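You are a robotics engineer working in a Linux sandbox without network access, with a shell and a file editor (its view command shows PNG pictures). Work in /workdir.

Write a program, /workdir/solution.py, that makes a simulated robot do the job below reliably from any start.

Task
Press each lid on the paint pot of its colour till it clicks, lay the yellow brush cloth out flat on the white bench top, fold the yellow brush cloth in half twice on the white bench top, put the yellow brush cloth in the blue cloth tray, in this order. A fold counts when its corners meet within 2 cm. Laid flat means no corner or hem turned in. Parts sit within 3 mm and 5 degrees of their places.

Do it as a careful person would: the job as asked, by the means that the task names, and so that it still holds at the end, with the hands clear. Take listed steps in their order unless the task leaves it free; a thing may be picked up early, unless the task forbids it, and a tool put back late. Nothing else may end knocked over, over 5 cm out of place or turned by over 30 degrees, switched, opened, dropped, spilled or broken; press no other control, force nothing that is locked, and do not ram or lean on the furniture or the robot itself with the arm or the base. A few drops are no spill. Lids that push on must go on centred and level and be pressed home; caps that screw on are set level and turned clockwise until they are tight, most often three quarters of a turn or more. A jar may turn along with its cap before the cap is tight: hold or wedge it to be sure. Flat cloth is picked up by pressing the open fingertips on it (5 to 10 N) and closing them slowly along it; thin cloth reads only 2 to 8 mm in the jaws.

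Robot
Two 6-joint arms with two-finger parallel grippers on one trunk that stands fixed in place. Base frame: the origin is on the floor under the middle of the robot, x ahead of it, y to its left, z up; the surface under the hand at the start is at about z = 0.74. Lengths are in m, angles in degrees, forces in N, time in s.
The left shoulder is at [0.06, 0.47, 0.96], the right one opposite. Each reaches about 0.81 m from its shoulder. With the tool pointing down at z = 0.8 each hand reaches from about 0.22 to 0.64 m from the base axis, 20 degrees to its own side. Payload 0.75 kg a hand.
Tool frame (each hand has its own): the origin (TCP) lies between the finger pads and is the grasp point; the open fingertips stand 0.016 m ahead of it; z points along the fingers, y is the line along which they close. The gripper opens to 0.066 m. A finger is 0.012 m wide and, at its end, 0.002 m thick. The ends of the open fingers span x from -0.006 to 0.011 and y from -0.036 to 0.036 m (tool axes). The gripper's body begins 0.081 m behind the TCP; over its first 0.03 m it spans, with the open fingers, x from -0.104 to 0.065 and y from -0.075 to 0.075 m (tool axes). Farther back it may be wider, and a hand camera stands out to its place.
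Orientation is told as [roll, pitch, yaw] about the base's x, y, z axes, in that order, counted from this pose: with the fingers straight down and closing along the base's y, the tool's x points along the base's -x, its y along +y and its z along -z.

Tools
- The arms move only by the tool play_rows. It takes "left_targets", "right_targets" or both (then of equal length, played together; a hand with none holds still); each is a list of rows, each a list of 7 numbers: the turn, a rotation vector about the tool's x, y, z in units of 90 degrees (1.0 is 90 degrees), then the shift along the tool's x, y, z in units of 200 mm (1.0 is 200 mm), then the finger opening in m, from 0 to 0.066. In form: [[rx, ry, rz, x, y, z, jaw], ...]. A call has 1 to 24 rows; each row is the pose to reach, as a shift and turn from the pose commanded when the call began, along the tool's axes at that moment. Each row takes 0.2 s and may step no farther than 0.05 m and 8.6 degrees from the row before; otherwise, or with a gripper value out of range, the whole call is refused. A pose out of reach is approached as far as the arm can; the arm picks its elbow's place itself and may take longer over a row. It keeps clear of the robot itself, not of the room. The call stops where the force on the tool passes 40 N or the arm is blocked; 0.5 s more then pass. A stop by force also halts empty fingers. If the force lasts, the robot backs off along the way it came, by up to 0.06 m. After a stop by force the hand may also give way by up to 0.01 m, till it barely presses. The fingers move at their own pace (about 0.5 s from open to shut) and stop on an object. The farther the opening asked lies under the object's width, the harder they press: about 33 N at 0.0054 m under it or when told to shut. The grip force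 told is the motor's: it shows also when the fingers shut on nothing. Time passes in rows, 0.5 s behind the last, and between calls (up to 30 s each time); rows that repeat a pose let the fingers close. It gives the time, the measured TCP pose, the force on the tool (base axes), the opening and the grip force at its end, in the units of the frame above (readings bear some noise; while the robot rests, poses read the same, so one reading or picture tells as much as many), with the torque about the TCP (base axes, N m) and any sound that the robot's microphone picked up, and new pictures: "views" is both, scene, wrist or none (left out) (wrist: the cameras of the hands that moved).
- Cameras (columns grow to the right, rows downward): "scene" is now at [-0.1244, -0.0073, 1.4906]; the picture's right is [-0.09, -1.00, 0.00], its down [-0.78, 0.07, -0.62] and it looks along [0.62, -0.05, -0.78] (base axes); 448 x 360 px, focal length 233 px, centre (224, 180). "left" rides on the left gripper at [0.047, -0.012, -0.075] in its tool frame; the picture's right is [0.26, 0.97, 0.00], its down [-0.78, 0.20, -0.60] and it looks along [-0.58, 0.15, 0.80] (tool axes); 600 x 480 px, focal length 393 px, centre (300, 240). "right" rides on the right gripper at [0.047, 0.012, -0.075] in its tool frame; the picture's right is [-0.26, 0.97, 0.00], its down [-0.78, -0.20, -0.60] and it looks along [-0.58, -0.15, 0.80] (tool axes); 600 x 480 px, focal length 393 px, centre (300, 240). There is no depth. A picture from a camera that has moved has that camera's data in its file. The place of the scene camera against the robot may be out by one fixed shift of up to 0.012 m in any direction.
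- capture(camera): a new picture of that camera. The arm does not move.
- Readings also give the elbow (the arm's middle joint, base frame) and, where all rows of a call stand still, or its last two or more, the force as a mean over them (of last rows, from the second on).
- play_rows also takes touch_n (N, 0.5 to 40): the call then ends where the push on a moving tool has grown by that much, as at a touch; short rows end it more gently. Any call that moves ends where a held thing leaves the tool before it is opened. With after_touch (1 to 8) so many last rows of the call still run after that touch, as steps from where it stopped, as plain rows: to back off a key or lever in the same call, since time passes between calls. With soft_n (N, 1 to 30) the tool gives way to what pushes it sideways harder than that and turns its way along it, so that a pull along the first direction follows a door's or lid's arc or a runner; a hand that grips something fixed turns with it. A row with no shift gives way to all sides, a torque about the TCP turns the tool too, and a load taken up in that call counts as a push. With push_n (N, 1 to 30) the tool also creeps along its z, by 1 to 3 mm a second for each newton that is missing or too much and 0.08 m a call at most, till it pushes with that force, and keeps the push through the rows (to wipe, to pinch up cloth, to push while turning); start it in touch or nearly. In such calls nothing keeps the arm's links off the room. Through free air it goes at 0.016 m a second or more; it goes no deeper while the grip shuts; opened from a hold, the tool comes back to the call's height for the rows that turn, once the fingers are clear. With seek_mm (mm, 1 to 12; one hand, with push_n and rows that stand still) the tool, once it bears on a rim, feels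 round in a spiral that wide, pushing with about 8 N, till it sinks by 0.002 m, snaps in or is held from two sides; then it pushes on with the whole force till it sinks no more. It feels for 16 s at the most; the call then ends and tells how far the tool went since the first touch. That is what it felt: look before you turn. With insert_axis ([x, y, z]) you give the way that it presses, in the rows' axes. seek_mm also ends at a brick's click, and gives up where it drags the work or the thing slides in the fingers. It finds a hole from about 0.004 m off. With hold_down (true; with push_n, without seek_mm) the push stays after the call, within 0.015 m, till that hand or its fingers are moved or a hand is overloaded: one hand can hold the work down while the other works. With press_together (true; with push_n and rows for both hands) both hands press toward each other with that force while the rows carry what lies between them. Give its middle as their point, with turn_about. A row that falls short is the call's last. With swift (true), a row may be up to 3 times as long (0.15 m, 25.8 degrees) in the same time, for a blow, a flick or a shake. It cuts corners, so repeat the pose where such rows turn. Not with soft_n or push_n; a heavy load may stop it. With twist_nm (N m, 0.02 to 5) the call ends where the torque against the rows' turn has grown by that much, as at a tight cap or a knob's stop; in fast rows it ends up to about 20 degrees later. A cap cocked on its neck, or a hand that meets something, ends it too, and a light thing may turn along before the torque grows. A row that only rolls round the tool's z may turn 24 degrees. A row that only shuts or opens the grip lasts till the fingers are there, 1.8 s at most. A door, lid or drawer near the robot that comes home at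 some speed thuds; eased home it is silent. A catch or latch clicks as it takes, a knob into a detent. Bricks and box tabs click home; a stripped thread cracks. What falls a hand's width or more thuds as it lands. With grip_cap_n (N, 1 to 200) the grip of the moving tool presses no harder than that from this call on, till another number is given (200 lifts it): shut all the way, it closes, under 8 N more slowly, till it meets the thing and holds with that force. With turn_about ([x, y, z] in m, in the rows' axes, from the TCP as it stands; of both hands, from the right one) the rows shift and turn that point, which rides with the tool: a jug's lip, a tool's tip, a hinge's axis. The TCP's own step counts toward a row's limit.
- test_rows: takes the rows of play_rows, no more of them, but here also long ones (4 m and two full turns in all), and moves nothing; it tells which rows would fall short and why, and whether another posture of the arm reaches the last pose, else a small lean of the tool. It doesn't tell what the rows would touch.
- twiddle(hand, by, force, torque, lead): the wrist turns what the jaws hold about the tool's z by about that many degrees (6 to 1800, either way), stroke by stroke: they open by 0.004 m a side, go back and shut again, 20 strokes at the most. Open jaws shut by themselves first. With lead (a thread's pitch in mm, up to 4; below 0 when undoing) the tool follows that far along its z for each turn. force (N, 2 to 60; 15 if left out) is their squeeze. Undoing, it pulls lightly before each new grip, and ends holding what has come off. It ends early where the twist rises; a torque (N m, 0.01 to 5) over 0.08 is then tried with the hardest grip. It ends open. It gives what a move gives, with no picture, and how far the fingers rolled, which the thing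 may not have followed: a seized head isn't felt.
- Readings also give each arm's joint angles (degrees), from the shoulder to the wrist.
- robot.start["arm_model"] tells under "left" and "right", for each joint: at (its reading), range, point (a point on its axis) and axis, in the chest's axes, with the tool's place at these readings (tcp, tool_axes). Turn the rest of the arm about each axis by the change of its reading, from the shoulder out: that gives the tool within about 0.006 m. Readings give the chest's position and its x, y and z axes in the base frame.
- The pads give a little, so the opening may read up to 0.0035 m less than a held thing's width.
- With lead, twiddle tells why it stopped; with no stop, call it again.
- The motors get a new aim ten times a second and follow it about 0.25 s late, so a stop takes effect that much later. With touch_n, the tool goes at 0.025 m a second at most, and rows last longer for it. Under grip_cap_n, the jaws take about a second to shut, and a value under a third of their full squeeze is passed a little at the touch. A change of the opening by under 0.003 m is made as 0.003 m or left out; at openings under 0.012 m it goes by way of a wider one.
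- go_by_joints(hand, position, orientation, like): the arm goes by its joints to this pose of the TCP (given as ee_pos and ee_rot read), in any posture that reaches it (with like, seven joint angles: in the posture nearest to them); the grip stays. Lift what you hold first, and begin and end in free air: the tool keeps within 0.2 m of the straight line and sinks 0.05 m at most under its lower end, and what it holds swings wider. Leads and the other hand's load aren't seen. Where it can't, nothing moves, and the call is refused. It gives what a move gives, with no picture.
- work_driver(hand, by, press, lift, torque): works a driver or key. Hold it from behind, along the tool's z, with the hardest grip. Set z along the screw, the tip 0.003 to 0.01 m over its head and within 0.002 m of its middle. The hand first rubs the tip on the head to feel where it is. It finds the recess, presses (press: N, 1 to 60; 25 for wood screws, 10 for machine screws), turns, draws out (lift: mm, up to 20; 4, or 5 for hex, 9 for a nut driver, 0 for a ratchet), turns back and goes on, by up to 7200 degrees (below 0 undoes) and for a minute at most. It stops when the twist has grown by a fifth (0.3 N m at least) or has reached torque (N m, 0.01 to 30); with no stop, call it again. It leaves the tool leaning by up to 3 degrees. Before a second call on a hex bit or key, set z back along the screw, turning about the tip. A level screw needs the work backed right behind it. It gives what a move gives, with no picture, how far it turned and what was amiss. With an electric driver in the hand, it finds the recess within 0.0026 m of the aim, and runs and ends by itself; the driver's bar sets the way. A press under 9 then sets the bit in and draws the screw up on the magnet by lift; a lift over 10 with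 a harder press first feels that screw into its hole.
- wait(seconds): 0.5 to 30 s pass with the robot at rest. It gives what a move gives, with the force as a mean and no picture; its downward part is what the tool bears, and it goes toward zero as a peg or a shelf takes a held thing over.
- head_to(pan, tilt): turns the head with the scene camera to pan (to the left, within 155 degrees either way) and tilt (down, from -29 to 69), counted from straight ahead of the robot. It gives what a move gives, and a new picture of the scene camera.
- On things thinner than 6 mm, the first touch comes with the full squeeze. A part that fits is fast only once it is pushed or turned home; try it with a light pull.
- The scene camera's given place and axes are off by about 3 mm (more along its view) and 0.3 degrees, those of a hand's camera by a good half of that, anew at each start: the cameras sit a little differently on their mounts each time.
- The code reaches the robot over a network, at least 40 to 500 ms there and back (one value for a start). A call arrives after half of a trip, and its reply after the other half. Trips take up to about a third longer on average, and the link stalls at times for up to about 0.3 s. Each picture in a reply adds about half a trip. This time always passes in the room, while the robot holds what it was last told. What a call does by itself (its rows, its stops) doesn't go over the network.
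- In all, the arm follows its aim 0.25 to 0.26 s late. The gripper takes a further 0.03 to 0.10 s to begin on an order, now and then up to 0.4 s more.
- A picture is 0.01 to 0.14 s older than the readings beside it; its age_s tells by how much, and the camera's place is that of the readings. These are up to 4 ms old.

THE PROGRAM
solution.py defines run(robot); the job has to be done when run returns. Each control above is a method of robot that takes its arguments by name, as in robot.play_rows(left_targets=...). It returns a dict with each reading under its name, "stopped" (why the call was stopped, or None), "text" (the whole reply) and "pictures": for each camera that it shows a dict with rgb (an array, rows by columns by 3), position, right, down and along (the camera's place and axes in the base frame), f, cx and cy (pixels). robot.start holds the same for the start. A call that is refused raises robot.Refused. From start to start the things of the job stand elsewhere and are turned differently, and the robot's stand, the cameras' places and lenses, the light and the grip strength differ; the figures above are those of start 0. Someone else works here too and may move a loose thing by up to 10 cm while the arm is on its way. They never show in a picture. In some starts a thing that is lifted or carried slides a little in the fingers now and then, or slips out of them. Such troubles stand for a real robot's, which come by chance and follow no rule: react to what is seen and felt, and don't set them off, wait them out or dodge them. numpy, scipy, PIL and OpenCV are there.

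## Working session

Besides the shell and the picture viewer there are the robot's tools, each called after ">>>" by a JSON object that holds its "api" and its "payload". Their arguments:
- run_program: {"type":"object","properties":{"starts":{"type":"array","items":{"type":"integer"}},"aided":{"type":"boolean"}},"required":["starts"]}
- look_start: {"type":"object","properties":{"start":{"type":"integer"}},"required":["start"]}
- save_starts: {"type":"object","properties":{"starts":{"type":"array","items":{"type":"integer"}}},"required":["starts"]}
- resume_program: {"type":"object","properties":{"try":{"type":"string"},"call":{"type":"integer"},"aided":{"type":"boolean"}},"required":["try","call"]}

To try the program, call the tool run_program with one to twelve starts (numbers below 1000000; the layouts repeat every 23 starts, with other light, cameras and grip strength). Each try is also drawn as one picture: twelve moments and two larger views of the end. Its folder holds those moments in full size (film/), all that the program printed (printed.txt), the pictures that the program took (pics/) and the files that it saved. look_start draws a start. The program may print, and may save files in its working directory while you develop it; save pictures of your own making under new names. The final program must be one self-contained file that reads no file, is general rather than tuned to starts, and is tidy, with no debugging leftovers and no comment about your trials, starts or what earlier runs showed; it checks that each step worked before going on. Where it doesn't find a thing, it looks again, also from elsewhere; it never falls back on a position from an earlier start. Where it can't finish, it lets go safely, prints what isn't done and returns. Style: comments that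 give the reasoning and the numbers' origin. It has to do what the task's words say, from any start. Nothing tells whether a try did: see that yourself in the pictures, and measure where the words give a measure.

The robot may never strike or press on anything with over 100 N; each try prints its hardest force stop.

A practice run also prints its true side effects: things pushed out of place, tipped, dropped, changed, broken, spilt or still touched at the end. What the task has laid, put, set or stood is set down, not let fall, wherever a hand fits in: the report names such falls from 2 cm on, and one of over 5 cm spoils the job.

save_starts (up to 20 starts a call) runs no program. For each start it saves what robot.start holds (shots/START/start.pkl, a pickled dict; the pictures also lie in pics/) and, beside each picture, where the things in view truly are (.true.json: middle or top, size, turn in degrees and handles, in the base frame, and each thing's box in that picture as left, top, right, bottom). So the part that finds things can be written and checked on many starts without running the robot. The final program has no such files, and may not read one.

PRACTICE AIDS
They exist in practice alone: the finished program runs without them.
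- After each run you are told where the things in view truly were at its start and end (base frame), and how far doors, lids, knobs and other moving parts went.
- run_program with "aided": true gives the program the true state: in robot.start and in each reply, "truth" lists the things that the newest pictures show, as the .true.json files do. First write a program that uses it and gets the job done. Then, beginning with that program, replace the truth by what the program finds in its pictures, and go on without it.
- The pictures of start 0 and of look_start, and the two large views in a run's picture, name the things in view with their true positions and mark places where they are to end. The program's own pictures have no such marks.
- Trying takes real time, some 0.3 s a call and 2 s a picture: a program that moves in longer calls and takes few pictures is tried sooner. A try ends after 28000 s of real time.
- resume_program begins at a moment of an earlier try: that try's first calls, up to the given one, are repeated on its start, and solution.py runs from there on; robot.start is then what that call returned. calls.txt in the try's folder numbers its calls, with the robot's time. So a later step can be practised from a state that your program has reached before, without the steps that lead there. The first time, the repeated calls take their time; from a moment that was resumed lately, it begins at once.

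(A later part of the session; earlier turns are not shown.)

```bash
cd /workdir && cat src/50_see.py src/52_outline.py src/55_hold.py
```

```text
# ---------------------------------------------------------------- seeing the cloth and the room for it

PLAN = Grid(0.16, 0.86, -0.8, 0.6, 0.002)
CLOTH_LEVEL = BENCH_Z + 0.002


def is_wood(colours):
    """Blue lies 0.11 to 0.27 under red and green on the board and 0.03 at most on the bench;
    unlike on a green lid, red is about as strong as green."""
    red, green, blue = colours.transpose(2, 0, 1)
    return (np.minimum(red, green) - blue > 0.065 * (red + 0.03)) & (red > 0.9 * green)


def is_blue(colours):
    """Blue leads red by 0.25 of its own strength or more on the tray, and by 0.05 at most on the bench."""
    return colours[..., 2] - colours[..., 0] > 0.17 * (colours.max(-1) + 0.08)


def largest(mask):
    labels, count = ndimage.label(mask)
    return labels == 1 + np.bincount(labels.ravel())[1:].argmax() if count else mask


def cloth_pixels(picture, lead=0.28):
    """Where a picture shows cloth, and where the black robot hides what is behind.
    Red's lead over blue is 0.3 to 0.75 of it on the cloth, and about 0.2 on wood. Green lies
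    0.66 to 1 of the way from blue to red on the cloth, 0.6 on wood and 0.5 on cork; it may
    pass red where that is overexposed."""
    red, green, blue = blur(picture.tinted(), 1.0).transpose(2, 0, 1)
    hue = (green - blue) / np.maximum(red - blue, 0.01)
    yellow = (hue > 0.63) & ((hue < 1.2) | (picture.smooth()[..., 0] > 245))
    cloth = (np.maximum(red, green) - blue > lead * (red + 0.05)) & yellow & (picture.hidden() < 0.5)
    cloth = shrink(grow(shrink(cloth, 1), 3), 2)
    dark = np.maximum(np.maximum(red, green), blue) < 0.2
    return cloth, (picture.hidden() > 0.5) | (grow(shrink(dark, 3), 6) & ~cloth)


def cloth_plan(pictures, level=CLOTH_LEVEL, lead=0.28):
    """On the plan: where all the pictures that see a place show cloth, and what they see."""
    cloth, seen = np.ones(PLAN.shape, bool), np.zeros(PLAN.shape, bool)
    for picture in pictures:
        yellow, hidden = cloth_pixels(picture, lead)
        shows = picture.from_above(~hidden, PLAN, level) > 0.99
        cloth &= ~shows | (picture.from_above(yellow, PLAN, level) > 0.5)
        seen |= shows
    return cloth & seen, seen


def joint_plan(pictures, scene):
    """The hands' pictures give the outline. The coarser scene picture, shifted to agree with them, fills
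    in what they don't see, and slopes that are bleached from where they look."""
    (cloth, seen), rough = cloth_plan(pictures), largest(cloth_plan([scene])[0])
    if (cloth & rough).any():
        shift = np.argwhere(largest(cloth)).mean(0) - np.argwhere(rough & seen).mean(0)
        rough = ndimage.shift(rough, shift.clip(-12, 12).round(), order=0)
    pale = cloth_plan(pictures, lead=0.1)[0]
    return cloth | (rough & ~seen) | (pale & grow(shrink(pale & ~cloth, 1), 2) & grow(rough, 2))


def spots(mask):
    return PLAN.points(np.argwhere(mask)[:, ::-1])


def way_in(points, tip):
    return unit(points[norm(points - tip) < 0.05].mean(0) - tip)


def tip_of(points, direction):
    """The end of these points in a direction, and the way from there into the cloth."""
    reach = points @ direction
    tip = points[(reach > reach.max() - 0.002) & (norm(points - points[reach.argmax()]) < 0.02)].mean(0)
    return tip, way_in(points, tip)


def box_in(pictures, test, level, within):
    """Corners of the rectangle round the largest patch, between these two y, whose colour passes
    `test` in any of the pictures (glare may bleach it in the others); None if there is none."""
    places = PLAN.everywhere(level)
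    mask = np.zeros(PLAN.shape, bool)
    for picture in pictures:
        cloth, hidden = cloth_pixels(picture)
        passes = test(blur(picture.balanced(), 1.0)) & ~hidden & ~grow(cloth, 4)
        mask |= (picture.from_above(passes, PLAN, level) > 0.5) & (unit(places - picture.position)[..., 2] < -0.45)
    mask &= (places[..., 1] > within[0]) & (places[..., 1] < within[1])
    patch = largest(grow(shrink(mask, 3), 3))   # drops fringes and thin paint marks
    if patch.sum() * PLAN.step ** 2 < 0.005:
        return None
    return PLAN.points(cv2.boxPoints(cv2.minAreaRect(np.argwhere(patch)[:, ::-1].astype(np.float32))))


def has_size(corners, size, tolerance):
    return corners is not None and max(abs(np.sort(norm(np.diff(corners[:3], axis=0))) - size)) < tolerance


LONG, SHORT = 0.415, 0.294   # the cloth's sides, measured in pictures of it lying flat
LAYER = 0.002                # what each layer adds to the height, by the jaws' readings
AHEAD, LEFT = heading(0), heading(90)


class Outline:
    """The cloth as it lies, from above. Its ends are near (-1) and far (1), its sides right (-1) and left (1)."""

    def __init__(self, mask, pictures=()):
        self.pictures = pictures
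        self.mask = ndimage.binary_fill_holes(largest(mask))
        self.points = spots(self.mask)
        if len(self.points) < 500:
            raise Setback("the cloth isn't seen")
        self.depth = ndimage.distance_transform_edt(self.mask)[self.mask] * PLAN.step   # of each point
        self.share = len(self.points) * PLAN.step ** 2 / (LONG * SHORT)   # of the cloth's whole area
        box = cv2.boxPoints(cv2.minAreaRect(self.points[:, :2].astype(np.float32)))
        self.yaw = wrap(bearing(box[1] - box[0]), 90)
        for _ in range(2):
            self.meetings = {}
            for end, side in itertools.product((-1, 1), repeat=2):
                normals, offsets = zip(self.edge(end * heading(self.yaw)), self.edge(side * heading(self.yaw + 90)))
                self.meetings[end, side] = at_height(np.linalg.solve(np.array(normals)[:, :2], offsets), BENCH_Z)
            ahead, across = np.array(list(self.meetings)).T @ np.array(list(self.meetings.values())) / 2
            self.yaw, self.size = bearing(ahead + np.cross(across, UP)), norm(np.array([ahead, across]))
        self.middle = np.mean(list(self.meetings.values()), axis=0)
        self.ahead, self.across = heading(self.yaw), heading(self.yaw + 90)

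    def edge(self, outward):
        """The line (normal, offset) along the middle three quarters of the side that faces this way.
        It goes by medians, which a raised or tucked piece doesn't disturb."""
        along = np.cross(UP, outward)
        place = self.points @ along
        limits = place.min() + np.ptp(place) * np.linspace(0.125, 0.875, 25)
        reach = ndimage.maximum(self.points @ outward, np.digitize(place, limits), np.arange(1, 25))
        slope = np.clip(np.median(reach[12:] - reach[:12]) / (limits[12] - limits[0]), -0.3, 0.3)
        return outward - slope * along, np.median(reach - slope * (limits[1:] + limits[:-1]) / 2) + PLAN.step / 4

    def gap(self, end, side):
        """How far the cloth stays from where its edges would meet."""
        return norm(self.points - self.meetings[end, side]).min()

    def corner(self, end, side):
        if self.gap(end, side) < 0.02:
            return self.meetings[end, side]
        return tip_of(self.points, unit(end * self.ahead + side * self.across))[0]

    def widest(self):
        return self.points[self.depth.argmax()]

    def tips(self):
        """Its pointed places, sharpest first, each with the way into the cloth. Round a free
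        corner a quarter of a circle is cloth, round the end of a fold a third or more."""
        circle = disc(0.024 / PLAN.step).astype(np.float32)
        share = np.where(self.mask, cv2.filter2D(self.mask.astype(np.float32), -1, circle / circle.sum()), 1)
        sharp = (share == ndimage.minimum_filter(share, 25)) & (share < 0.36)
        return [(tip, way_in(self.points, tip)) for tip in spots(sharp)[share[sharp].argsort()]]

    def seams(self):
        """The area (mm2) of sharp shading more than 14 mm inside the outline. The weave and the hands' soft
        shadows stay under 3 % in this band; the edge of a layer that is short or turned back doesn't."""
        x, y, _ = self.middle
        grid = Grid(x - 0.2, x + 0.2, y - 0.2, y + 0.2, 0.001)
        sharp = np.zeros(grid.shape, bool)
        for picture in self.pictures:
            light = picture.from_above(np.log(picture.rgb[..., :2].mean(2) + 10), grid, CLOTH_LEVEL + 2 * LAYER)
            cloth = picture.from_above(cloth_pixels(picture, 0.1)[0], grid, CLOTH_LEVEL + 2 * LAYER) > 0.99
            sharp |= (abs(blur(light, 1.2) - blur(light, 3)) > 0.03) & shrink(cloth, 7)
        return int((sharp & (PLAN.read(shrink(self.mask, 7), grid.everywhere()) > 0.5)).sum())

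    def width(self, end):
        return norm(self.corner(end, 1) - self.corner(end, -1))

    def whole_end(self, end):
        """Whether an end is a whole short side with both its corners. The smallest tuck takes 12 mm off a corner.
        At the near end, which has hung out straight, a corner that was pinched stands up and hides up to 18."""
        gap = max(self.gap(end, 1), self.gap(end, -1))
        return abs(self.width(end) - SHORT) < 0.017 and gap < (0.0115 if end > 0 else 0.019)

    def is_flat(self):
        """A hem that is turned in by a finger's width already costs 4 % of the area."""
        return self.whole_end(1) and self.whole_end(-1) and self.size[0] > LONG - 0.008 and self.share > 0.97


# ---------------------------------------------------------------- handling cloth

OVER_ALL = 0.83   # fingertips at this height clear the pots and the heaped cloth


def facing(arm, point, lean=0.0, aside=0.0):
    """Tool axes with fingers and camera turned outward, toward `point`."""
    way = arm.outward(point) + aside
    return tool_axes(way, lean, way)


def side_on(arm, inward, roll=0.0):
    """Closing along x, so that the jaws lie in the plane of a cloth that hangs between the hands,
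    with the fingers leaning toward the other hand."""
    return tool_axes(roll - 90 * arm.sign, inward, -90 * arm.sign)


def on_bench(point, axes):
    """Fingertip position at which the lowest edge of the leaning fingertips touches `point`."""
    edge = np.interp(-axes[2, 0], [-0.1, 0.1], [-0.006, 0.011])
    return at_height(point, BENCH_Z + 0.001) - edge * axes[:, 0]


def grips(arm, point, yaws, leans=(0, 5, 10, -10, 15, -15, 20, -20, 25, 30, 35, 40, 45)):
    """The poses for pinching at `point`, the most upright first. The hand leans only about
    its closing line, so that both fingertips touch."""
    for lean, yaw in itertools.product(leans, yaws):
        axes = tool_axes(yaw, lean, yaw)
        if arm.can(on_bench(point, axes), axes):
            yield on_bench(point, axes), axes


def first(poses):
    for pose in poses:
        return pose
    raise Setback("the cloth is out of reach")


def grip_along(arm, point, closing, **options):
    """The pose that closes along this direction at `point`, with the camera looking outward."""
    outward = arm.outward(point)
    yaw = outward + wrap(bearing(closing) + 90 - outward, 180)
    return first(pose for off in (0, 6, -6, 12, -12, 20, -20) for pose in grips(arm, point, [yaw + off], **options))


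def holding(arm, least=0.00015):
    """Shut on nothing the jaws read 0, on a mere edge some tenths of a mm, on a layer 1 to 2 mm."""
    return arm.jaw == 0 and arm.width > least


def still_held(*arms):
    if not all(map(holding, arms)):
        raise Setback("the cloth isn't in the fingers")


def hover(rig, holds, jaw):
    """Bring the fingertips just over the poses {arm: (position, axes)}."""
    rig.move({arm: [Way(at_height(arm.aimed[0], max(arm.aimed[0][2], OVER_ALL))),
                    Way(at_height(position, OVER_ALL), axes, jaw), Way(position + 0.02 * UP)]
              for arm, (position, axes) in holds.items()})
    rig.settle(*holds, within=0.0015)


def pinch(rig, holds, force=7.0, opening=OPEN, toward=None):
    """Press the open fingertips on the cloth and shut them slowly, pressing 2 N harder as the cloth
    gathers. It is too stiff to buckle over less than about 5 cm, so the jaws open wide. With `toward`
    ({arm: direction}) the hands follow their jaws, so that the finger on that side stands still."""
    hover(rig, holds, opening)
    rig.move({arm: [Way(position), Way(push=-force * UP)] for arm, (position, _) in holds.items()}, speed=0.04)
    slide = {arm: opening / 2 * unit(at_height(axes[:, 1], 0)) * np.sign(axes[:, 1] @ toward[arm]) if toward else 0
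             for arm, (_, axes) in holds.items()}
    count = int(round(opening / 0.006))
    # The arm follows its aim one row later than the jaws do. Should friction add up to the
    # robot's force limit, the jaws shut the rest of the way without pressing.
    with suppress(Setback):
        rig.move({arm: [Way(position + min(1, (k + 1) / count) * slide[arm], jaw=opening * (1 - k / count),
                            push=-(force + 2 * k / count) * UP) for k in range(count + 1)]
                  for arm, (position, _) in holds.items()})
    rig.move({arm: [Way(jaw=0.0, push=0 * UP), Way(position + slide[arm] + 0.015 * UP)]
              for arm, (position, _) in holds.items()}, speed=0.05)


def stroke(arm, room, choices):
    """Poses along the first of these strokes (from, to) that a hand can make. It leans only where
    it must, for a leaning hand's camera comes as low as the pots."""
    for start, end in choices:
        paths = [[next(grips(arm, point, [yaw]), None) for point in np.linspace(start, end, 4)]
                 for yaw in arm.outward((start + end) / 2) + np.array([0, 30, -30, 60, -60])]
        paths = [path for path in paths if all(path)]
        if paths and (room is None or room.is_clear(np.linspace(start, end, 12), 0.03)):
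            return min(paths, key=lambda path: max(axes[2, 2] for _, axes in path))
    raise Setback("the cloth is out of reach")


def drag(rig, strokes, force=5.0, jaw=0.004):
    """Slide the cloth, with all its layers, under fingertips, which grip it better than the bench does."""
    hover(rig, {arm: path[0] for arm, path in strokes.items()}, jaw)
    rig.move({arm: [Way(path[0][0]), Way(push=-force * UP), *(Way(*pose) for pose in path[1:]),
                    Way(push=0 * UP), Way(path[-1][0] + 0.02 * UP)] for arm, path in strokes.items()}, speed=0.06)


def abreast(rig, apart, inward=15.0, roll=0.0):
    """A stance: for each hand its place from the middle between them, and its axes.
    The left hand may be rolled about its fingers."""
    return {arm: (arm.sign * apart / 2 * LEFT, side_on(arm, inward, roll * (arm is rig.left))) for arm in rig.arms}


def turned(stance, rotation):
    return {arm: (rotation @ offset, rotation @ axes) for arm, (offset, axes) in stance.items()}


def lead(rig, *stations, **options):
    """Lead the hands through stations of (middle, stance)."""
    rig.move({arm: [Way(np.array(middle) + stance[arm][0], stance[arm][1]) for middle, stance in stations]
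              for arm in stations[0][1]}, **options)


def lay(rig, stance, start, end, length, level=BENCH_Z):
    """Lower a cloth that hangs by `length`, so that it lands at `start` and trails behind the hands.
    Their path bulges (a superellipse of power 1.4), which draws the part that has landed taut."""
    start, end = at_height(start, level), at_height(end, level)
    path = [(start + (end - start) * max(1 - share ** 1.4, 0) ** (1 / 1.4) + share * length * UP, stance)
            for share in (1 + 0.03 / length, 1, 0.95, 0.85, 0.7, 0.5, 0.3, 0.16)]
    lead(rig, path[0])
    rig.wait(1)
    still_held(*stance)
    lead(rig, *path[1:], speed=0.12)


def lift_off(rig, *arms, jaw=0.03):
    """Open, and draw the fingers back along their own length."""
    rig.move({arm: [Way(jaw=jaw), Way(arm.aimed[0] - 0.05 * arm.aimed[1][:, 2])] for arm in arms}, speed=0.1)
    rig.move({arm: [Way(at_height(arm.aimed[0], max(arm.aimed[0][2], 0.88)), jaw=OPEN)] for arm in arms})


def put_down(rig, lane):
    """Lay whatever the hands hold in the lane, and take them away."""
    holders = [arm for arm in rig.arms if holding(arm)]
    with suppress(Setback):
        if len(holders) == 2:
            stance = abreast(rig, 0.2, 20)
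            lead(rig, ([0.4, lane, 1.05], stance), ([0.48, lane, 0.8], stance))
        elif holders:
            arm = holders[0]
            park(rig, rig.other(arm))
            # Its tail lands first and stays clear of the heap, to be picked up by again.
            rig.rise(arm, 1.0)
            rig.swing(arm, [0.33, lane, 1.23], facing(arm, [0.33, lane]))
            rig.go(arm, [0.52, lane + 0.02 * arm.sign, 0.79], facing(arm, [0.52, lane], 10))
    with suppress(Setback):
        rig.open(*rig.arms)
    for arm in rig.arms * 2:   # one may be in the other's way at first
        with suppress(Setback):
            park(rig, arm)


def look_at_cloth(rig, lane):
    """Each hand's fingers hide a part that the other sees; the scene camera fills in the rest."""
    rig.move({arm: [Way(at_height(arm.aimed[0], max(arm.aimed[0][2], 0.9)), jaw=OPEN)] for arm in rig.arms})
    for arm in sorted(rig.arms, key=lambda arm: -arm.sign * (arm.aimed[0][1] - lane)):
        rig.swing(arm, [0.38, lane + arm.sign * 0.3, 1.04], side_on(arm, -10))
    rig.wait()
    pictures = [rig.look(arm) for arm in rig.arms]
    return Outline(joint_plan(pictures, rig.look()), pictures)
```

```bash
cd /workdir && cat src/57_room.py && cat dev/xe.py dev/xf.py dev/xu.py && sed -n '/^def turn_to_tray/,$p' dev/src_ctx17a/80_fold.py
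```

```text
# ---------------------------------------------------------------- room on the bench
# The cloth is spread in a lane between the board and the tray that is hardly wider than itself.
# What stands in that lane is slid aside, and put back at the end.

PITCH, STRIP_END = 0.06, 0.03   # from pot to pot, and from an end pot's middle to the strip's end
BOARD_LEVEL, BOARD_LENGTH = 0.749, 0.26
TRAY_FLOOR, TRAY_RIM, TRAY_SIZE = 0.744, 0.764, np.array([0.23, 0.29])


def uncover_pots(rig):
    """Find lids and pots, after dragging the heaped cloth off the strip if it lies on it.
    Returns them, and the pictures."""
    for drags_left in (3, 2, 1, 0):
        pictures = survey(rig)
        lids, pots = lids_and_pots(pictures)
        with suppress(Setback):
            outline = look_at_cloth(rig, -0.05)
            # A pot that doesn't show may be under the cloth, next to one that does.
            reach = 0.028 + PITCH * (len(pots) < len(COLOURS))
            if drags_left and any(norm((outline.points - pot.top)[:, :2]).min() < reach for pot in pots.values()):
                drag(rig, {rig.right: stroke(rig.right, None, [(outline.widest(), outline.widest() - 0.07 * LEFT)])})
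                park(rig, rig.right)
                continue
        park(rig, rig.right)
        return lids, pots, pictures


def board_edge(rig, pictures):
    """The y of the board's right edge; if no board shows from anywhere, none is in the way."""
    for aside in (-0.06, 0.04, None):
        board = box_in(pictures, is_wood, BOARD_LEVEL, (-0.1, 0.55))
        if aside is None or board is not None and abs(np.ptp(board[:, 1]) - BOARD_LENGTH) < 0.04:
            return np.inf if board is None else board[:, 1].min()
        pictures = pictures + survey(rig, aside)
        park(rig, rig.left)


class Tray:
    """The tray: its middle, the bearing of its long sides (yaw), and where it stood at first."""

    def __init__(self, rig):
        if not self.look(rig):
            raise Setback("the tray isn't seen")
        self.home = self.middle, self.yaw

    def look(self, rig):
        """Measure it with the right hand's camera, from two sides or more. Returns whether all of it shows."""
        arm, self.pictures, within = rig.right, [], (-0.8, 0.1)
        for hand in rig.arms:
            park(rig, hand)
        corners = box_in([rig.look()], is_blue, TRAY_RIM, within)
        for yaws in ((0, -90), (-45, 45), (60, -20)):
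            middle = at_height(arm.aimed[0] + 0.12 * AHEAD if corners is None else corners.mean(0), 1.04)
            # The camera looks past the fingers at what lies 0.2 m ahead of them.
            self.pictures += look_from(rig, arm, [(np.maximum(middle - 0.19 * heading(yaw), [0.23, -1, 0]),
                                                   tool_axes(yaw, -10, yaw)) for yaw in yaws])
            corners = box_in(self.pictures, is_blue, TRAY_RIM, within)
            if has_size(corners, TRAY_SIZE, 0.03):
                self.middle = corners.mean(0)
                self.yaw = wrap(bearing(max(np.diff(corners[:3], axis=0), key=norm)) + 30, 180) - 30
                return True
        return False

    def inside(self, points):
        """How far points lie inside the rim; below 0 outside."""
        offsets = (points - self.middle) @ np.array([heading(self.yaw + 90), heading(self.yaw)]).T
        return (TRAY_SIZE / 2 - abs(offsets)).min(-1)

    def slide(self, rig, middle, yaw):
        """Lead it by its far or right end."""
        path = [Way(at_height(point + TRAY_SIZE[1] / 2 * heading(angle), TRAY_FLOOR + 0.008), tool_axes(angle + 90))
                for point, angle in zip(np.linspace(self.middle, middle, 9), np.linspace(self.yaw, yaw, 9))]
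        arm = rig.right
        rig.travel(arm, path[0].position, path[0].axes, OVER_ALL, 0.032)
        rig.go(arm, jaw=0.0, speed=0.05)
        if holding(arm):
            rig.move({arm: path[1:]}, speed=0.1)
            self.middle, self.yaw = at_height(middle, BENCH_Z), yaw
        rig.go(arm, jaw=0.024)
        rig.rise(arm, OVER_ALL)

    def bring_to(self, rig, middle, yaw):
        """Where cloth hides it afterwards, it is taken to be where the hand has left it."""
        for slides_left in (3, 2, 1, 0):
            if norm((middle - self.middle)[:2]) < 0.016 and abs(yaw - self.yaw) < 6:
                return
            if slides_left:
                self.slide(rig, middle, yaw)
                self.look(rig)
        raise Setback("the tray couldn't be moved")


class Room:
    """The lane, and what has been moved to make it."""

    def __init__(self, pots, board):
        self.pots, self.board = pots, board
        self.strip_shift = np.zeros(3)
        self.tray = None

    @property
    def strip_end(self):
        return min(pot.top[1] for pot in self.pots.values()) - STRIP_END

    @property
    def left(self):
        return min(self.board, self.strip_end)

    @property
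    def lane(self):
        """The y of its middle. It leaves 3 cm beside the cloth, whose left edge the right hand has to reach."""
        return min(self.left - SHORT / 2 - 0.03, -0.085)

    def is_clear(self, points, margin=0.015):
        """Whether fingertips along these points stay off the strip and the tray's rim."""
        off_pots = all(norm((points - pot.top)[:, :2]).min() > 0.045 for pot in self.pots.values())
        return off_pots and abs(self.tray.inside(points)).min() > margin

    def slide_strip(self, rig, shift):
        """Lead it by a lid near its middle; lifting by 1 mm spares the board the arm's weight."""
        arm = rig.left
        colour, pot = sorted(self.pots.items(), key=lambda item: item[1].top[1])[-2]
        park(rig, rig.right)
        for _ in range(3):
            lid = measure_lid(rig, arm, colour, Round(LID, pot.top + LID_SINK * pot.axis, pot.axis))
            if lid and grip_lid(rig, arm, lid, np.eye(3), -90, self.pots.values(), 0.001) is not None:
                break
        else:
            raise Setback("the strip of pots couldn't be moved")
        start = arm.position
        rig.shift(arm, shift, speed=0.05)
        moved = at_height(arm.position - start, 0) * holds_lid(arm)
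        let_go(rig, arm)
        park(rig, arm)
        self.strip_shift += moved
        for pot in self.pots.values():
            pot.top = pot.top + moved

    def clear(self, rig):
        if self.board - 0.2 < self.strip_end < self.board - 0.02:
            # Along itself till it ends with the board, and 1 cm in from the board's far edge.
            self.slide_strip(rig, (self.board + 0.005 - self.strip_end) * LEFT - 0.01 * AHEAD)
        if self.tray is None:
            self.tray = Tray(rig)
        else:
            self.tray.look(rig)
        # Crosswise, so that the folded cloth can be towed in along its length, and 7.5 cm from the spread one.
        self.tray.bring_to(rig, np.array([0.43, self.lane - SHORT / 2 - 0.075 - TRAY_SIZE[1] / 2, BENCH_Z]), -90)

    def restore(self, rig):
        """Slide the tray back, and the strip if it has come 3 cm or more off its place."""
        if self.tray:
            self.tray.bring_to(rig, *self.tray.home)
        if norm(self.strip_shift) > 0.03:   # 1 cm short, for it may have been about to tip off the board
            self.slide_strip(rig, 0.01 * unit(self.strip_shift) - self.strip_shift)
def cloth(): return PX.truth['yellow brush cloth']
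def own(): return np.array(cloth()['own_corners'])
def dists():
    o=own(); return (1000*np.array([norm(o[i]-o[j]) for i,j in((0,1),(1,2),(2,3),(3,0),(0,2),(1,3))])).round()
def tstate():
    try: return ['open',cloth()['lies_open'],'d',dists(),'top',cloth()['top_z']]
    except KeyError: return []
def peek(t,hands=()):
    old=PX.__dict__.get('tag',''); PX.tag=t
    for a in hands: RIG[0].look(a)
    RIG[0].look(); PX.tag=old
def trect(t):
    c=np.array(t.get('centre',t.get('top'))); return np.array([c+i*heading(t['yaw'])*t['size'][0]/2+j*heading(t['yaw']+90)*t['size'][1]/2 for i,j in((1,1),(1,-1),(-1,-1),(-1,1))])
_lac=look_at_cloth
def look_at_cloth(rig,lane):
    old=PX.__dict__.get('tag',''); fr=traceback.extract_stack()[-2]; PX.tag=fr.name+':'+PX.__dict__.get('did',''); o=_lac(rig,lane)
    say('OUT',PX.tag,'share %.2f'%o.share,(o.size*1000).round(),'yaw %.0f'%o.yaw,'gaps '+' '.join('%.0f'%(o.gap(*k)*1000) for k in o.meetings),*(['seams',o.seams()] if re.search('fold|turn_to|put_in',fr.name) else []),'FLAT' if o.is_flat() else '',*tstate()); PX.tag=old; PX.did=''; return o
_pinch=pinch
def pinch(rig,holds,*a,**k):
    who=traceback.extract_stack()[-2].name
    _pinch(rig,holds,*a,**k); say('PINCH',who,[round(a.width*1000,1) for a in holds])
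_init_s=Setback.__init__
def _sb(s,*a):
    _init_s(s,*a); st=[f.name for f in traceback.extract_stack()[:-1] if f.name not in('g','run','main','<module>','call')]
    say('SETBACK',*a,'<'.join(st[::-1][:5]))
Setback.__init__=_sb
def did(names):
    for name in names.split():
        def wrapf(f,name=name):
            def g(*a,**k):
                r=f(*a,**k); PX.did=name; return r
            return g
        globals()[name]=wrapf(globals()[name])
did('lay_out draw_back put_down')
_tt=take_tail
def take_tail(rig,holder,*a):
    PX.tag='tail'; r=_tt(rig,holder,*a); PX.tag=''; arm=rig.other(holder)
    try: d=[norm(own()-h.position).min() for h in(holder,)]
    except KeyError: d=''
    PX.tag='taken'; rig.look(arm); PX.tag=''
    say('TAIL',arm.side,a[0],'%.3f'%r,'w %.1f %.1f'%(holder.width*1000,arm.width*1000)); return r
_lay=lay
def lay(rig,stance,start,end,length,*a):
    say('LAY w',[round(a.width*1000,1) for a in stance]); return _lay(rig,stance,start,end,length,*a)
_tray=Tray.look
def _tray2(s,rig):
    old=PX.__dict__.get('tag',''); PX.tag='tray'; r=_tray(s,rig); PX.tag=old; t=PX.truth.get('cloth tray')
    say('TRAY',r,*([s.middle[:2],'yaw %.0f'%s.yaw] if r else []),len(s.pictures),*(['true',t['top'][:2],wrap(t['yaw']-90+30,180)-30] if t else []),*tstate()); return r
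Tray.look=_tray2
_slide=Tray.slide
def _slide2(s,rig,m,yaw):
    say('SLIDE from',s.middle[:2],'%.0f'%s.yaw,'to',m[:2],'%.0f'%yaw); _slide(s,rig,m,yaw)
Tray.slide=_slide2
trace('lay_flaps')
def truth_room(rig):
    rig.look(); st=PX.truth['paint pot strip']
    pots={c:Round(POT,np.array(st['centre'])+[0,0,.017]+k*.0595*heading(st['yaw'])) for c,k in zip(COLOURS,(-1.5,-.5,.5,1.5))}
    return Room(pots,trect(PX.truth['paint pot board'])[:,1].min())

_go=Rig.go
def _go2(s,arm,*a,**k):
    if traceback.extract_stack()[-2].name=='take_tail' and k.get('jaw')==0.0: PX.tag='lowered'; s.look(arm)
    _go(s,arm,*a,**k)
Rig.go=_go2

def layout(): return min(TRAYS,key=lambda s:norm(np.array(TRAYS[s])-PX.truth['cloth tray']['top'][:2]))
TRAYS={0: [0.457, -0.447], 1: [0.461, -0.383], 2: [0.418, -0.507], 3: [0.431, -0.383], 4: [0.448, -0.339], 5: [0.449, -0.436], 6: [0.447, -0.472], 7: [0.453, -0.508], 8: [0.435, -0.346], 9: [0.421, -0.414], 10: [0.432, -0.369], 11: [0.461, -0.425], 12: [0.441, -0.393], 13: [0.452, -0.467], 14: [0.419, -0.444], 15: [0.428, -0.404], 16: [0.439, -0.505], 17: [0.418, -0.404], 18: [0.451, -0.487], 19: [0.448, -0.418], 20: [0.447, -0.302], 21: [0.454, -0.452], 22: [0.421, -0.439]}

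F={}
def mm(v): return (np.asarray(v)*1000).round().astype(int)
def note(t,hands=(),look=True):
    """corner offsets in the cloth's own frame (toward the open end, toward its first left), mm; layers bottom to top"""
    if look: peek(t,hands)
    o=own()[F['I']]; z=mm(o[:,2]-BENCH_Z); R=turn(np.radians(F['rot'])*UP)
    if F['stage']==1:
        F['err']=max(norm(o[1]-o[0]),norm(o[2]-o[3])); F['flat']=max(norm((o[1]-o[0])[:2]),norm((o[2]-o[3])[:2]))
        say('F1',t,'L',mm((o[1]-o[0])@R)[:2],'R',mm((o[2]-o[3])@R)[:2],'z',z,'max %.0f/%.0f'%(F['flat']*1000,F['err']*1000),'base %.0f'%(norm(o[0]-o[3])*1000),'open',cloth()['lies_open'],'top',cloth()['top_z'])
    else:
        F['err']=norm(o[:,None]-o).max(); F['flat']=norm((o[:,None]-o)[...,:2]).max()
        say('F2',t,*[mm((o[k]-o[0])@R)[:2] for k in(1,2,3)],'z',z,'max %.0f/%.0f'%(F['flat']*1000,F['err']*1000),'at',mm(o[0][:2]),'open',cloth()['lies_open'],'top',cloth()['top_z'])
def begin_folds():
    o=own(); c=o-o.mean(0)
    F['I']=[int(np.argmax(c@[e,s,0])) for e,s in((1,1),(-1,1),(-1,-1),(1,-1))]; F['stage']=1; F['rot']=0   # bottom L, top L, top R, bottom R
_te=take_edge
def take_edge(rig,edges,*a,**k):
    o0=own(); pin=_te(rig,edges,*a,**k); peek('pinched',edges); o=own()[F['I']]
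    for arm,(p,w) in edges.items():
        near=norm(o-arm.position)<.1
        say('EDGE',arm.side,'pin %.3f'%pin,'from tip (in,aside,up)',*[mm((c-arm.position)@np.array([w,np.cross(UP,w),UP]).T) for c in o[near]])
    say('   moved',*[mm(v)[:2] for v in (own()-o0)[F['I']]]); return pin
_fc=far_corners
def far_corners(rig,lane):
    PX.tag='ahead'; c=_fc(rig,lane); rig.look(); PX.tag=''; o=own()[F['I']]
    say('AHEAD',*[mm(v[:2]) for v in c.values()],'true',*[mm(v[:2]) for v in o[[0,3]]]); return c
_ro=roll_out
def roll_out(rig,places,way,layers):
    note('held',places); say('   tips',*[mm(a.position-BENCH_Z*UP) for a in places]); _ro(rig,places,way,layers)
def follow(name,rot=None,stage=None):
    f=globals()[name]
    def g(rig,outline,*a):
        if name=='fold_first': begin_folds()
        if stage: F['stage']=stage
        PX.did=name; o=f(rig,outline,*a)
        if rot is not None: F['rot']=rot+o.yaw
        note(name,look=False); return o
    globals()[name]=g
follow('fold_first',0); follow('turn_half_fold',-90); follow('fold_second',None,2); follow('turn_to_tray',90); follow('put_in_tray',90)
def view_of(point,yaw,lean,off,distance):
    axes=tool_axes(yaw,lean,yaw); a=np.radians(lean+off)
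    return point-distance*(np.sin(a)*heading(yaw)-np.cos(a)*UP)-axes@[.047,0,-.091],axes
def close_up(rig,o,t):
    """the corner where the four meet (near left): from above, from the open side, from the short side"""
    k=o.meetings[-1,1]+.015*(o.ahead-o.across)+.006*UP; arm=rig.right; park(rig,rig.left)
    try:
        PX.tag='above'+t; look_from(rig,arm,[view_of(k,o.yaw,-20,22,.17)])
        PX.tag='open'+t; look_from(rig,arm,[view_of(k,o.yaw,5,36,.17)])
        if t=='bench': park(rig,arm); arm=rig.left
        PX.tag='short'+t; look_from(rig,arm,[view_of(k,o.yaw-90,8,36,.18)])
    finally: PX.tag=''
def turn_to_tray(rig, outline, room):
    """Turn the packet half round, so that its first fold lies 5 cm from the tray's end. Returns the new outline."""
    room.clear(rig)
    tray = room.tray
    goal = tray.middle - (TRAY_SIZE[1] / 2 + 0.05 + LONG / 4) * heading(tray.yaw)
    twirl(rig, [(outline.middle, outline.yaw), *((goal, angle) for angle in np.linspace(outline.yaw, tray.yaw + 270, 7))])
    return look_at_cloth(rig, goal[1])


def put_in_tray(rig, outline, tray):
    """Tow the packet over the rim by its first fold. Towed across its second fold, or hung in the air, that
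    fold would roll and the layers slide on each other. Returns its outline in the tray."""
    arm, way, out = rig.right, heading(tray.yaw), -outline.across
    park(rig, rig.left)
    # Toward the second fold the two halves lie most closely over each other.
    edge = (outline.meetings[-1, -1] + outline.meetings[1, -1]) / 2 + TOW_ASIDE * outline.ahead
    pin = take_edge(rig, {arm: (edge, -out)}, 4)
    start, axes = arm.aimed
    axes = turn(np.radians(20) * np.cross(UP, way)) @ turn(np.cross(out, way)) @ axes   # the fingers trail
    end = tray.middle + (LONG / 4 - pin / 2) * way + TOW_ASIDE * np.cross(UP, way)
    rig.move({arm: [Way(at_height(start + 0.03 * way, TRAY_RIM + 0.022), axes), Way(at_height(end - 0.13 * way, TRAY_RIM + 0.022)),
                    Way(at_height(end - 0.05 * way, TRAY_RIM + 0.01)), Way(at_height(end, TRAY_FLOOR + 0.012))]}, speed=0.06)
    still_held(arm)
    # The rear finger stays where it is as the jaws open.
    rig.move({arm: [Way(arm.aimed[0] + 0.008 * way, jaw=0.03), Way(arm.aimed[0] + 0.008 * way + 0.06 * UP)]}, speed=0.04)
    tray.look(rig)
    return Outline(joint_plan(tray.pictures, rig.look()), tray.pictures)
```

```bash
cd /workdir; ls dev/x*.py; ls runs | awk -F_ '{print $1}' | uniq -c | tail -30
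```

```text
dev/x1.py
dev/x10.py
dev/x11.py
dev/x12.py
dev/x13.py
dev/x14.py
dev/x15.py
dev/x16.py
dev/x17.py
dev/x18.py
dev/x19.py
dev/x2.py
dev/x20.py
dev/x21.py
dev/x22.py
dev/x23.py
dev/x24.py
dev/x25.py
dev/x26.py
dev/x27.py
dev/x28.py
dev/x29.py
dev/x3.py
dev/x30.py
dev/x31.py
dev/x32.py
dev/x33.py
dev/x34.py
dev/x4.py
dev/x5.py
dev/x6.py
dev/x7.py
dev/x8.py
dev/x9.py
dev/xc.py
dev/xd.py
dev/xe.py
dev/xf.py
dev/xt.py
dev/xu.py
      8 025
      1 026
     12 027
     12 028
     12 029
     12 030
     12 031
      1 032
      1 033
      1 034
      1 035
      1 036
      1 037
      1 038
      1 039
      1 040
      1 041
     12 042
      1 043
      1 044
      1 045
      1 046
     12 047
     12 048
      1 049
      1 050
      1 051
      1 052
     12 053
      1 054
```

```bash
cd /workdir; ls runs/054_start0 runs/054_start0/pics | head -40; cat runs/054_start0/printed.txt | cut -c1-220 | tail -30; cat dev/v18.py
```

```text
runs/054_start0:
calls.txt
film
film.png
log.pkl
log.txt
pics
printed.txt
solution.py

runs/054_start0/pics:
271_scene.json
271_scene.png
276_left.json
276_left.png
277_right.json
277_right.png
278_scene.json
278_scene.png
284_right.json
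284_right.png
285_scene.json
285_scene.png
287_scene.json
287_scene.png
289_scene.json
289_scene.png
291_scene.json
291_scene.png
293_scene.json
293_scene.png
from util import *
import sys
ims=[];lab=[]
for r in sys.argv[1:]:
  d=load(r)
  for p in d['pics']:
        if (p.side,p.tag) in(('right','pinched'),('scene','hung'),('scene','tow1'),('scene','opened')):
            if p.side=='scene':
                u,v=p.pixels(np.array(p.truth['yellow brush cloth']['centre'])).astype(int); im=np.pad(p.rgb,((99,99),(99,99),(0,0)))[v+99-40:v+99+40,u+99-50:u+99+50]
            else: im=p.rgb
            ims.append(cv2.resize(im,(400,320),interpolation=cv2.INTER_CUBIC)); lab.append('%s %d %s'%(r[:3],p.n,p.tag))
sheet(ims,'a',4,400,lab)
```

```bash
cd /workdir && grep -n "NEAR_EDGE" src/*.py | head -3; cut -c1-200 runs/054_start0/log.txt | tail -22; grep -n "def park" -A14 src/*.py; grep -n "def look_from" -A14 src/*.py; cat dev/util.py | head -40
```

```text
src/70_flat.py:6:NEAR_EDGE = 0.272   # where the cloth's near edge is laid
src/70_flat.py:119:                                        np.array([NEAR_EDGE + LONG - back, lane + arm.sign * (half - inset), 0]))
src/70_flat.py:126:    off = outline.points.mean(0)[:2] - [NEAR_EDGE + LONG / 2, lane]
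[226 439/1] resumed 045_start0 225
[234 446/8] OUT again: share 0.26 [162. 208.] yaw -23 gaps 17 4 24 4  open 0.27 d [13.  7.  6. 17. 13. 13.] top 0.76
[234 446/8] [3, 1, 2, 0]
[234 446/8] F2 begin [-1 13] [-1  6] [ 4 11] z [ 1  2  3 14] max 13/17 at [ 521 -132] open 0.27 top 0.76
[234 446/8] {'pin': 0.05, 'th': 0.0036, 'force': 20, 'aside': 0.018, 'h': 0.026, 'tilt': 20, 'least': 0.001, 'less': 0.01, 'press': 5}
[239 464/43] PINCH edge [3]
[241 464/46] F2 pinched [-2 14] [-3  6] [-1  7] z [ 1  2  3 12] max 15/15 at [ 512 -137] open 0.22 top 0.792
[241 464/46]    moved [-9 -5] [-9 -3] [-10  -4] [-15  -6]
[241 464/46] to rim 81
[243 469/64] F2 hung [-5  7] [-3  6] [-10  -3] z [ 1  4  3 12] max 12/15 at [ 450 -244] open 0.21 top 0.796
[245 472/80] F2 tow1 [-11  -3] [-6 -1] [-19 -10] z [ 1  5  3 27] max 21/33 at [ 426 -303] open 0.21 top 0.793
[247 475/97] F2 tow2 [-12  -1] [-7 -2] [-20 -20] z [ 5  7  5 13] max 28/29 at [ 410 -344] open 0.22 top 0.795
[247 475/97] 3 tray [0.443, -0.474, 0.744]
[249 479/112] F2 opened [-11  -2] [-7 -2] [-18 -19] z [ 5  7  5 14] max 26/28 at [ 412 -342] open 0.25 top 0.777
[249 479/112] end, MB 127
src/20_calib.py:104:def park(rig, arm):
src/20_calib.py-105-    """Take an empty hand up and back to its own side, out of the way of the other and of the cameras."""
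src/20_calib.py-106-    place = np.array([0.32, 0.42 * arm.sign, 1.02])
src/20_calib.py-107-    if norm(arm.aimed[0] - place) > 0.001:
src/20_calib.py-108-        with suppress(Setback):
src/20_calib.py-109-            rig.rise(arm, 0.9)
src/20_calib.py-110-        rig.swing(arm, place, tool_axes())
src/20_calib.py-111-    if arm.jaw < OPEN:
src/20_calib.py-112-        rig.open(arm)
src/20_calib.py-113-
src/20_calib.py-114-
src/20_calib.py-115-def look_from(rig, arm, poses):
src/20_calib.py-116-    """Pictures from those of the poses that the hand can get to."""
src/20_calib.py-117-    pictures = []
src/20_calib.py-118-    rig.rise(arm, 0.9)
src/20_calib.py:115:def look_from(rig, arm, poses):
src/20_calib.py-116-    """Pictures from those of the poses that the hand can get to."""
src/20_calib.py-117-    pictures = []
src/20_calib.py-118-    rig.rise(arm, 0.9)
src/20_calib.py-119-    for pose in poses:
src/20_calib.py-120-        try:
src/20_calib.py-121-            rig.swing(arm, *pose)
src/20_calib.py-122-        except Setback:
src/20_calib.py-123-            continue
src/20_calib.py-124-        rig.wait()
src/20_calib.py-125-        pictures.append(rig.look(arm))
src/20_calib.py-126-    return pictures
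src/20_calib.py-127-
src/20_calib.py-128-
src/20_calib.py-129-def calibrate(rig):
import pickle,numpy as np,cv2,glob
from sol import *
np.set_printoptions(suppress=True,linewidth=200,precision=4)
class FakeArm:
    def __init__(s,side): s.side=side; s.sign=1 if side=='left' else -1
def load(run):
    d=pickle.load(open(glob.glob(f'/workdir/runs/{run}/log.pkl')[0],'rb')); P=[]; A={s:Arm(s,d['start']) for s in('left','right')}; d['A']=A
    for s,a in A.items():
        if 'arms' in d: a.error,a.white,a.fingers=d['arms'][s]
        else: a.white=np.array([255,255,255.],np.float32)
    for q in d['pics']:
        p=Picture.__new__(Picture); p.__dict__.update(q); p.rgb=cv2.imdecode(q['png'],1); p.arm=A.get(q['side']); P.append(p)
    d['pics']=P; return d
def sheet(ims,name='a',cols=4,w=400,labels=None,h=None):
    T=[]; h=h or int(w*ims[0].shape[0]/ims[0].shape[1])
    for k,im in enumerate(ims):
        if im.dtype==bool: im=im*255
        im=np.clip(im,0,255).astype(np.uint8)
        if im.ndim==2: im=np.dstack([im]*3)
        im=np.ascontiguousarray(im[:,:,::-1])
        im=cv2.resize(im,(w,h),interpolation=cv2.INTER_AREA if w<im.shape[1] else cv2.INTER_CUBIC)
        cv2.putText(im,str(labels[k] if labels else k),(4,16),0,0.5,(0,0,255),2); T.append(im)
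    while len(T)%cols: T.append(T[0]*0)
    cv2.imwrite(f'/workdir/dev/{name}.png',np.vstack([np.hstack(T[i:i+cols]) for i in range(0,len(T),cols)]))
def show(runs,cols=4,w=400,f=lambda p:True,name='a'):
    P=[p for r in runs.split() for p in load(r)['pics'] if p.tag and f(p)]
    sheet([p.rgb[90:290,100:350] if p.side=='scene' else p.rgb for p in P],name,cols,w,[f'{p.n} {p.tag}' for p in P])
def ortho(P,G,z=.742):
    """blend of the two hand pictures, seen from above"""
    im=[np.dstack([p.from_above(p.balanced()[...,k]*235,G,z) for k in range(3)]) for p in P]
    h=[p.from_above(1-p.hidden(),G,z) for p in P]; w=np.linspace(0,1,G.shape[1])[None,:]
    wa=h[0]*(w+.01)**6; wb=h[1]*(1.01-w)**6
    return ((im[0]*wa[...,None]+im[1]*wb[...,None])/(wa+wb+1e-12)[...,None])[::-1,::-1]
def looks(run,tags):
    P=load(run)['pics']
    return [(P[i],P[i+1],P[i+2]) for i in range(len(P)-2) if P[i].side=='left' and P[i+1].side=='right' and P[i+2].side=='scene' and re.fullmatch(tags,P[i].tag)]
```

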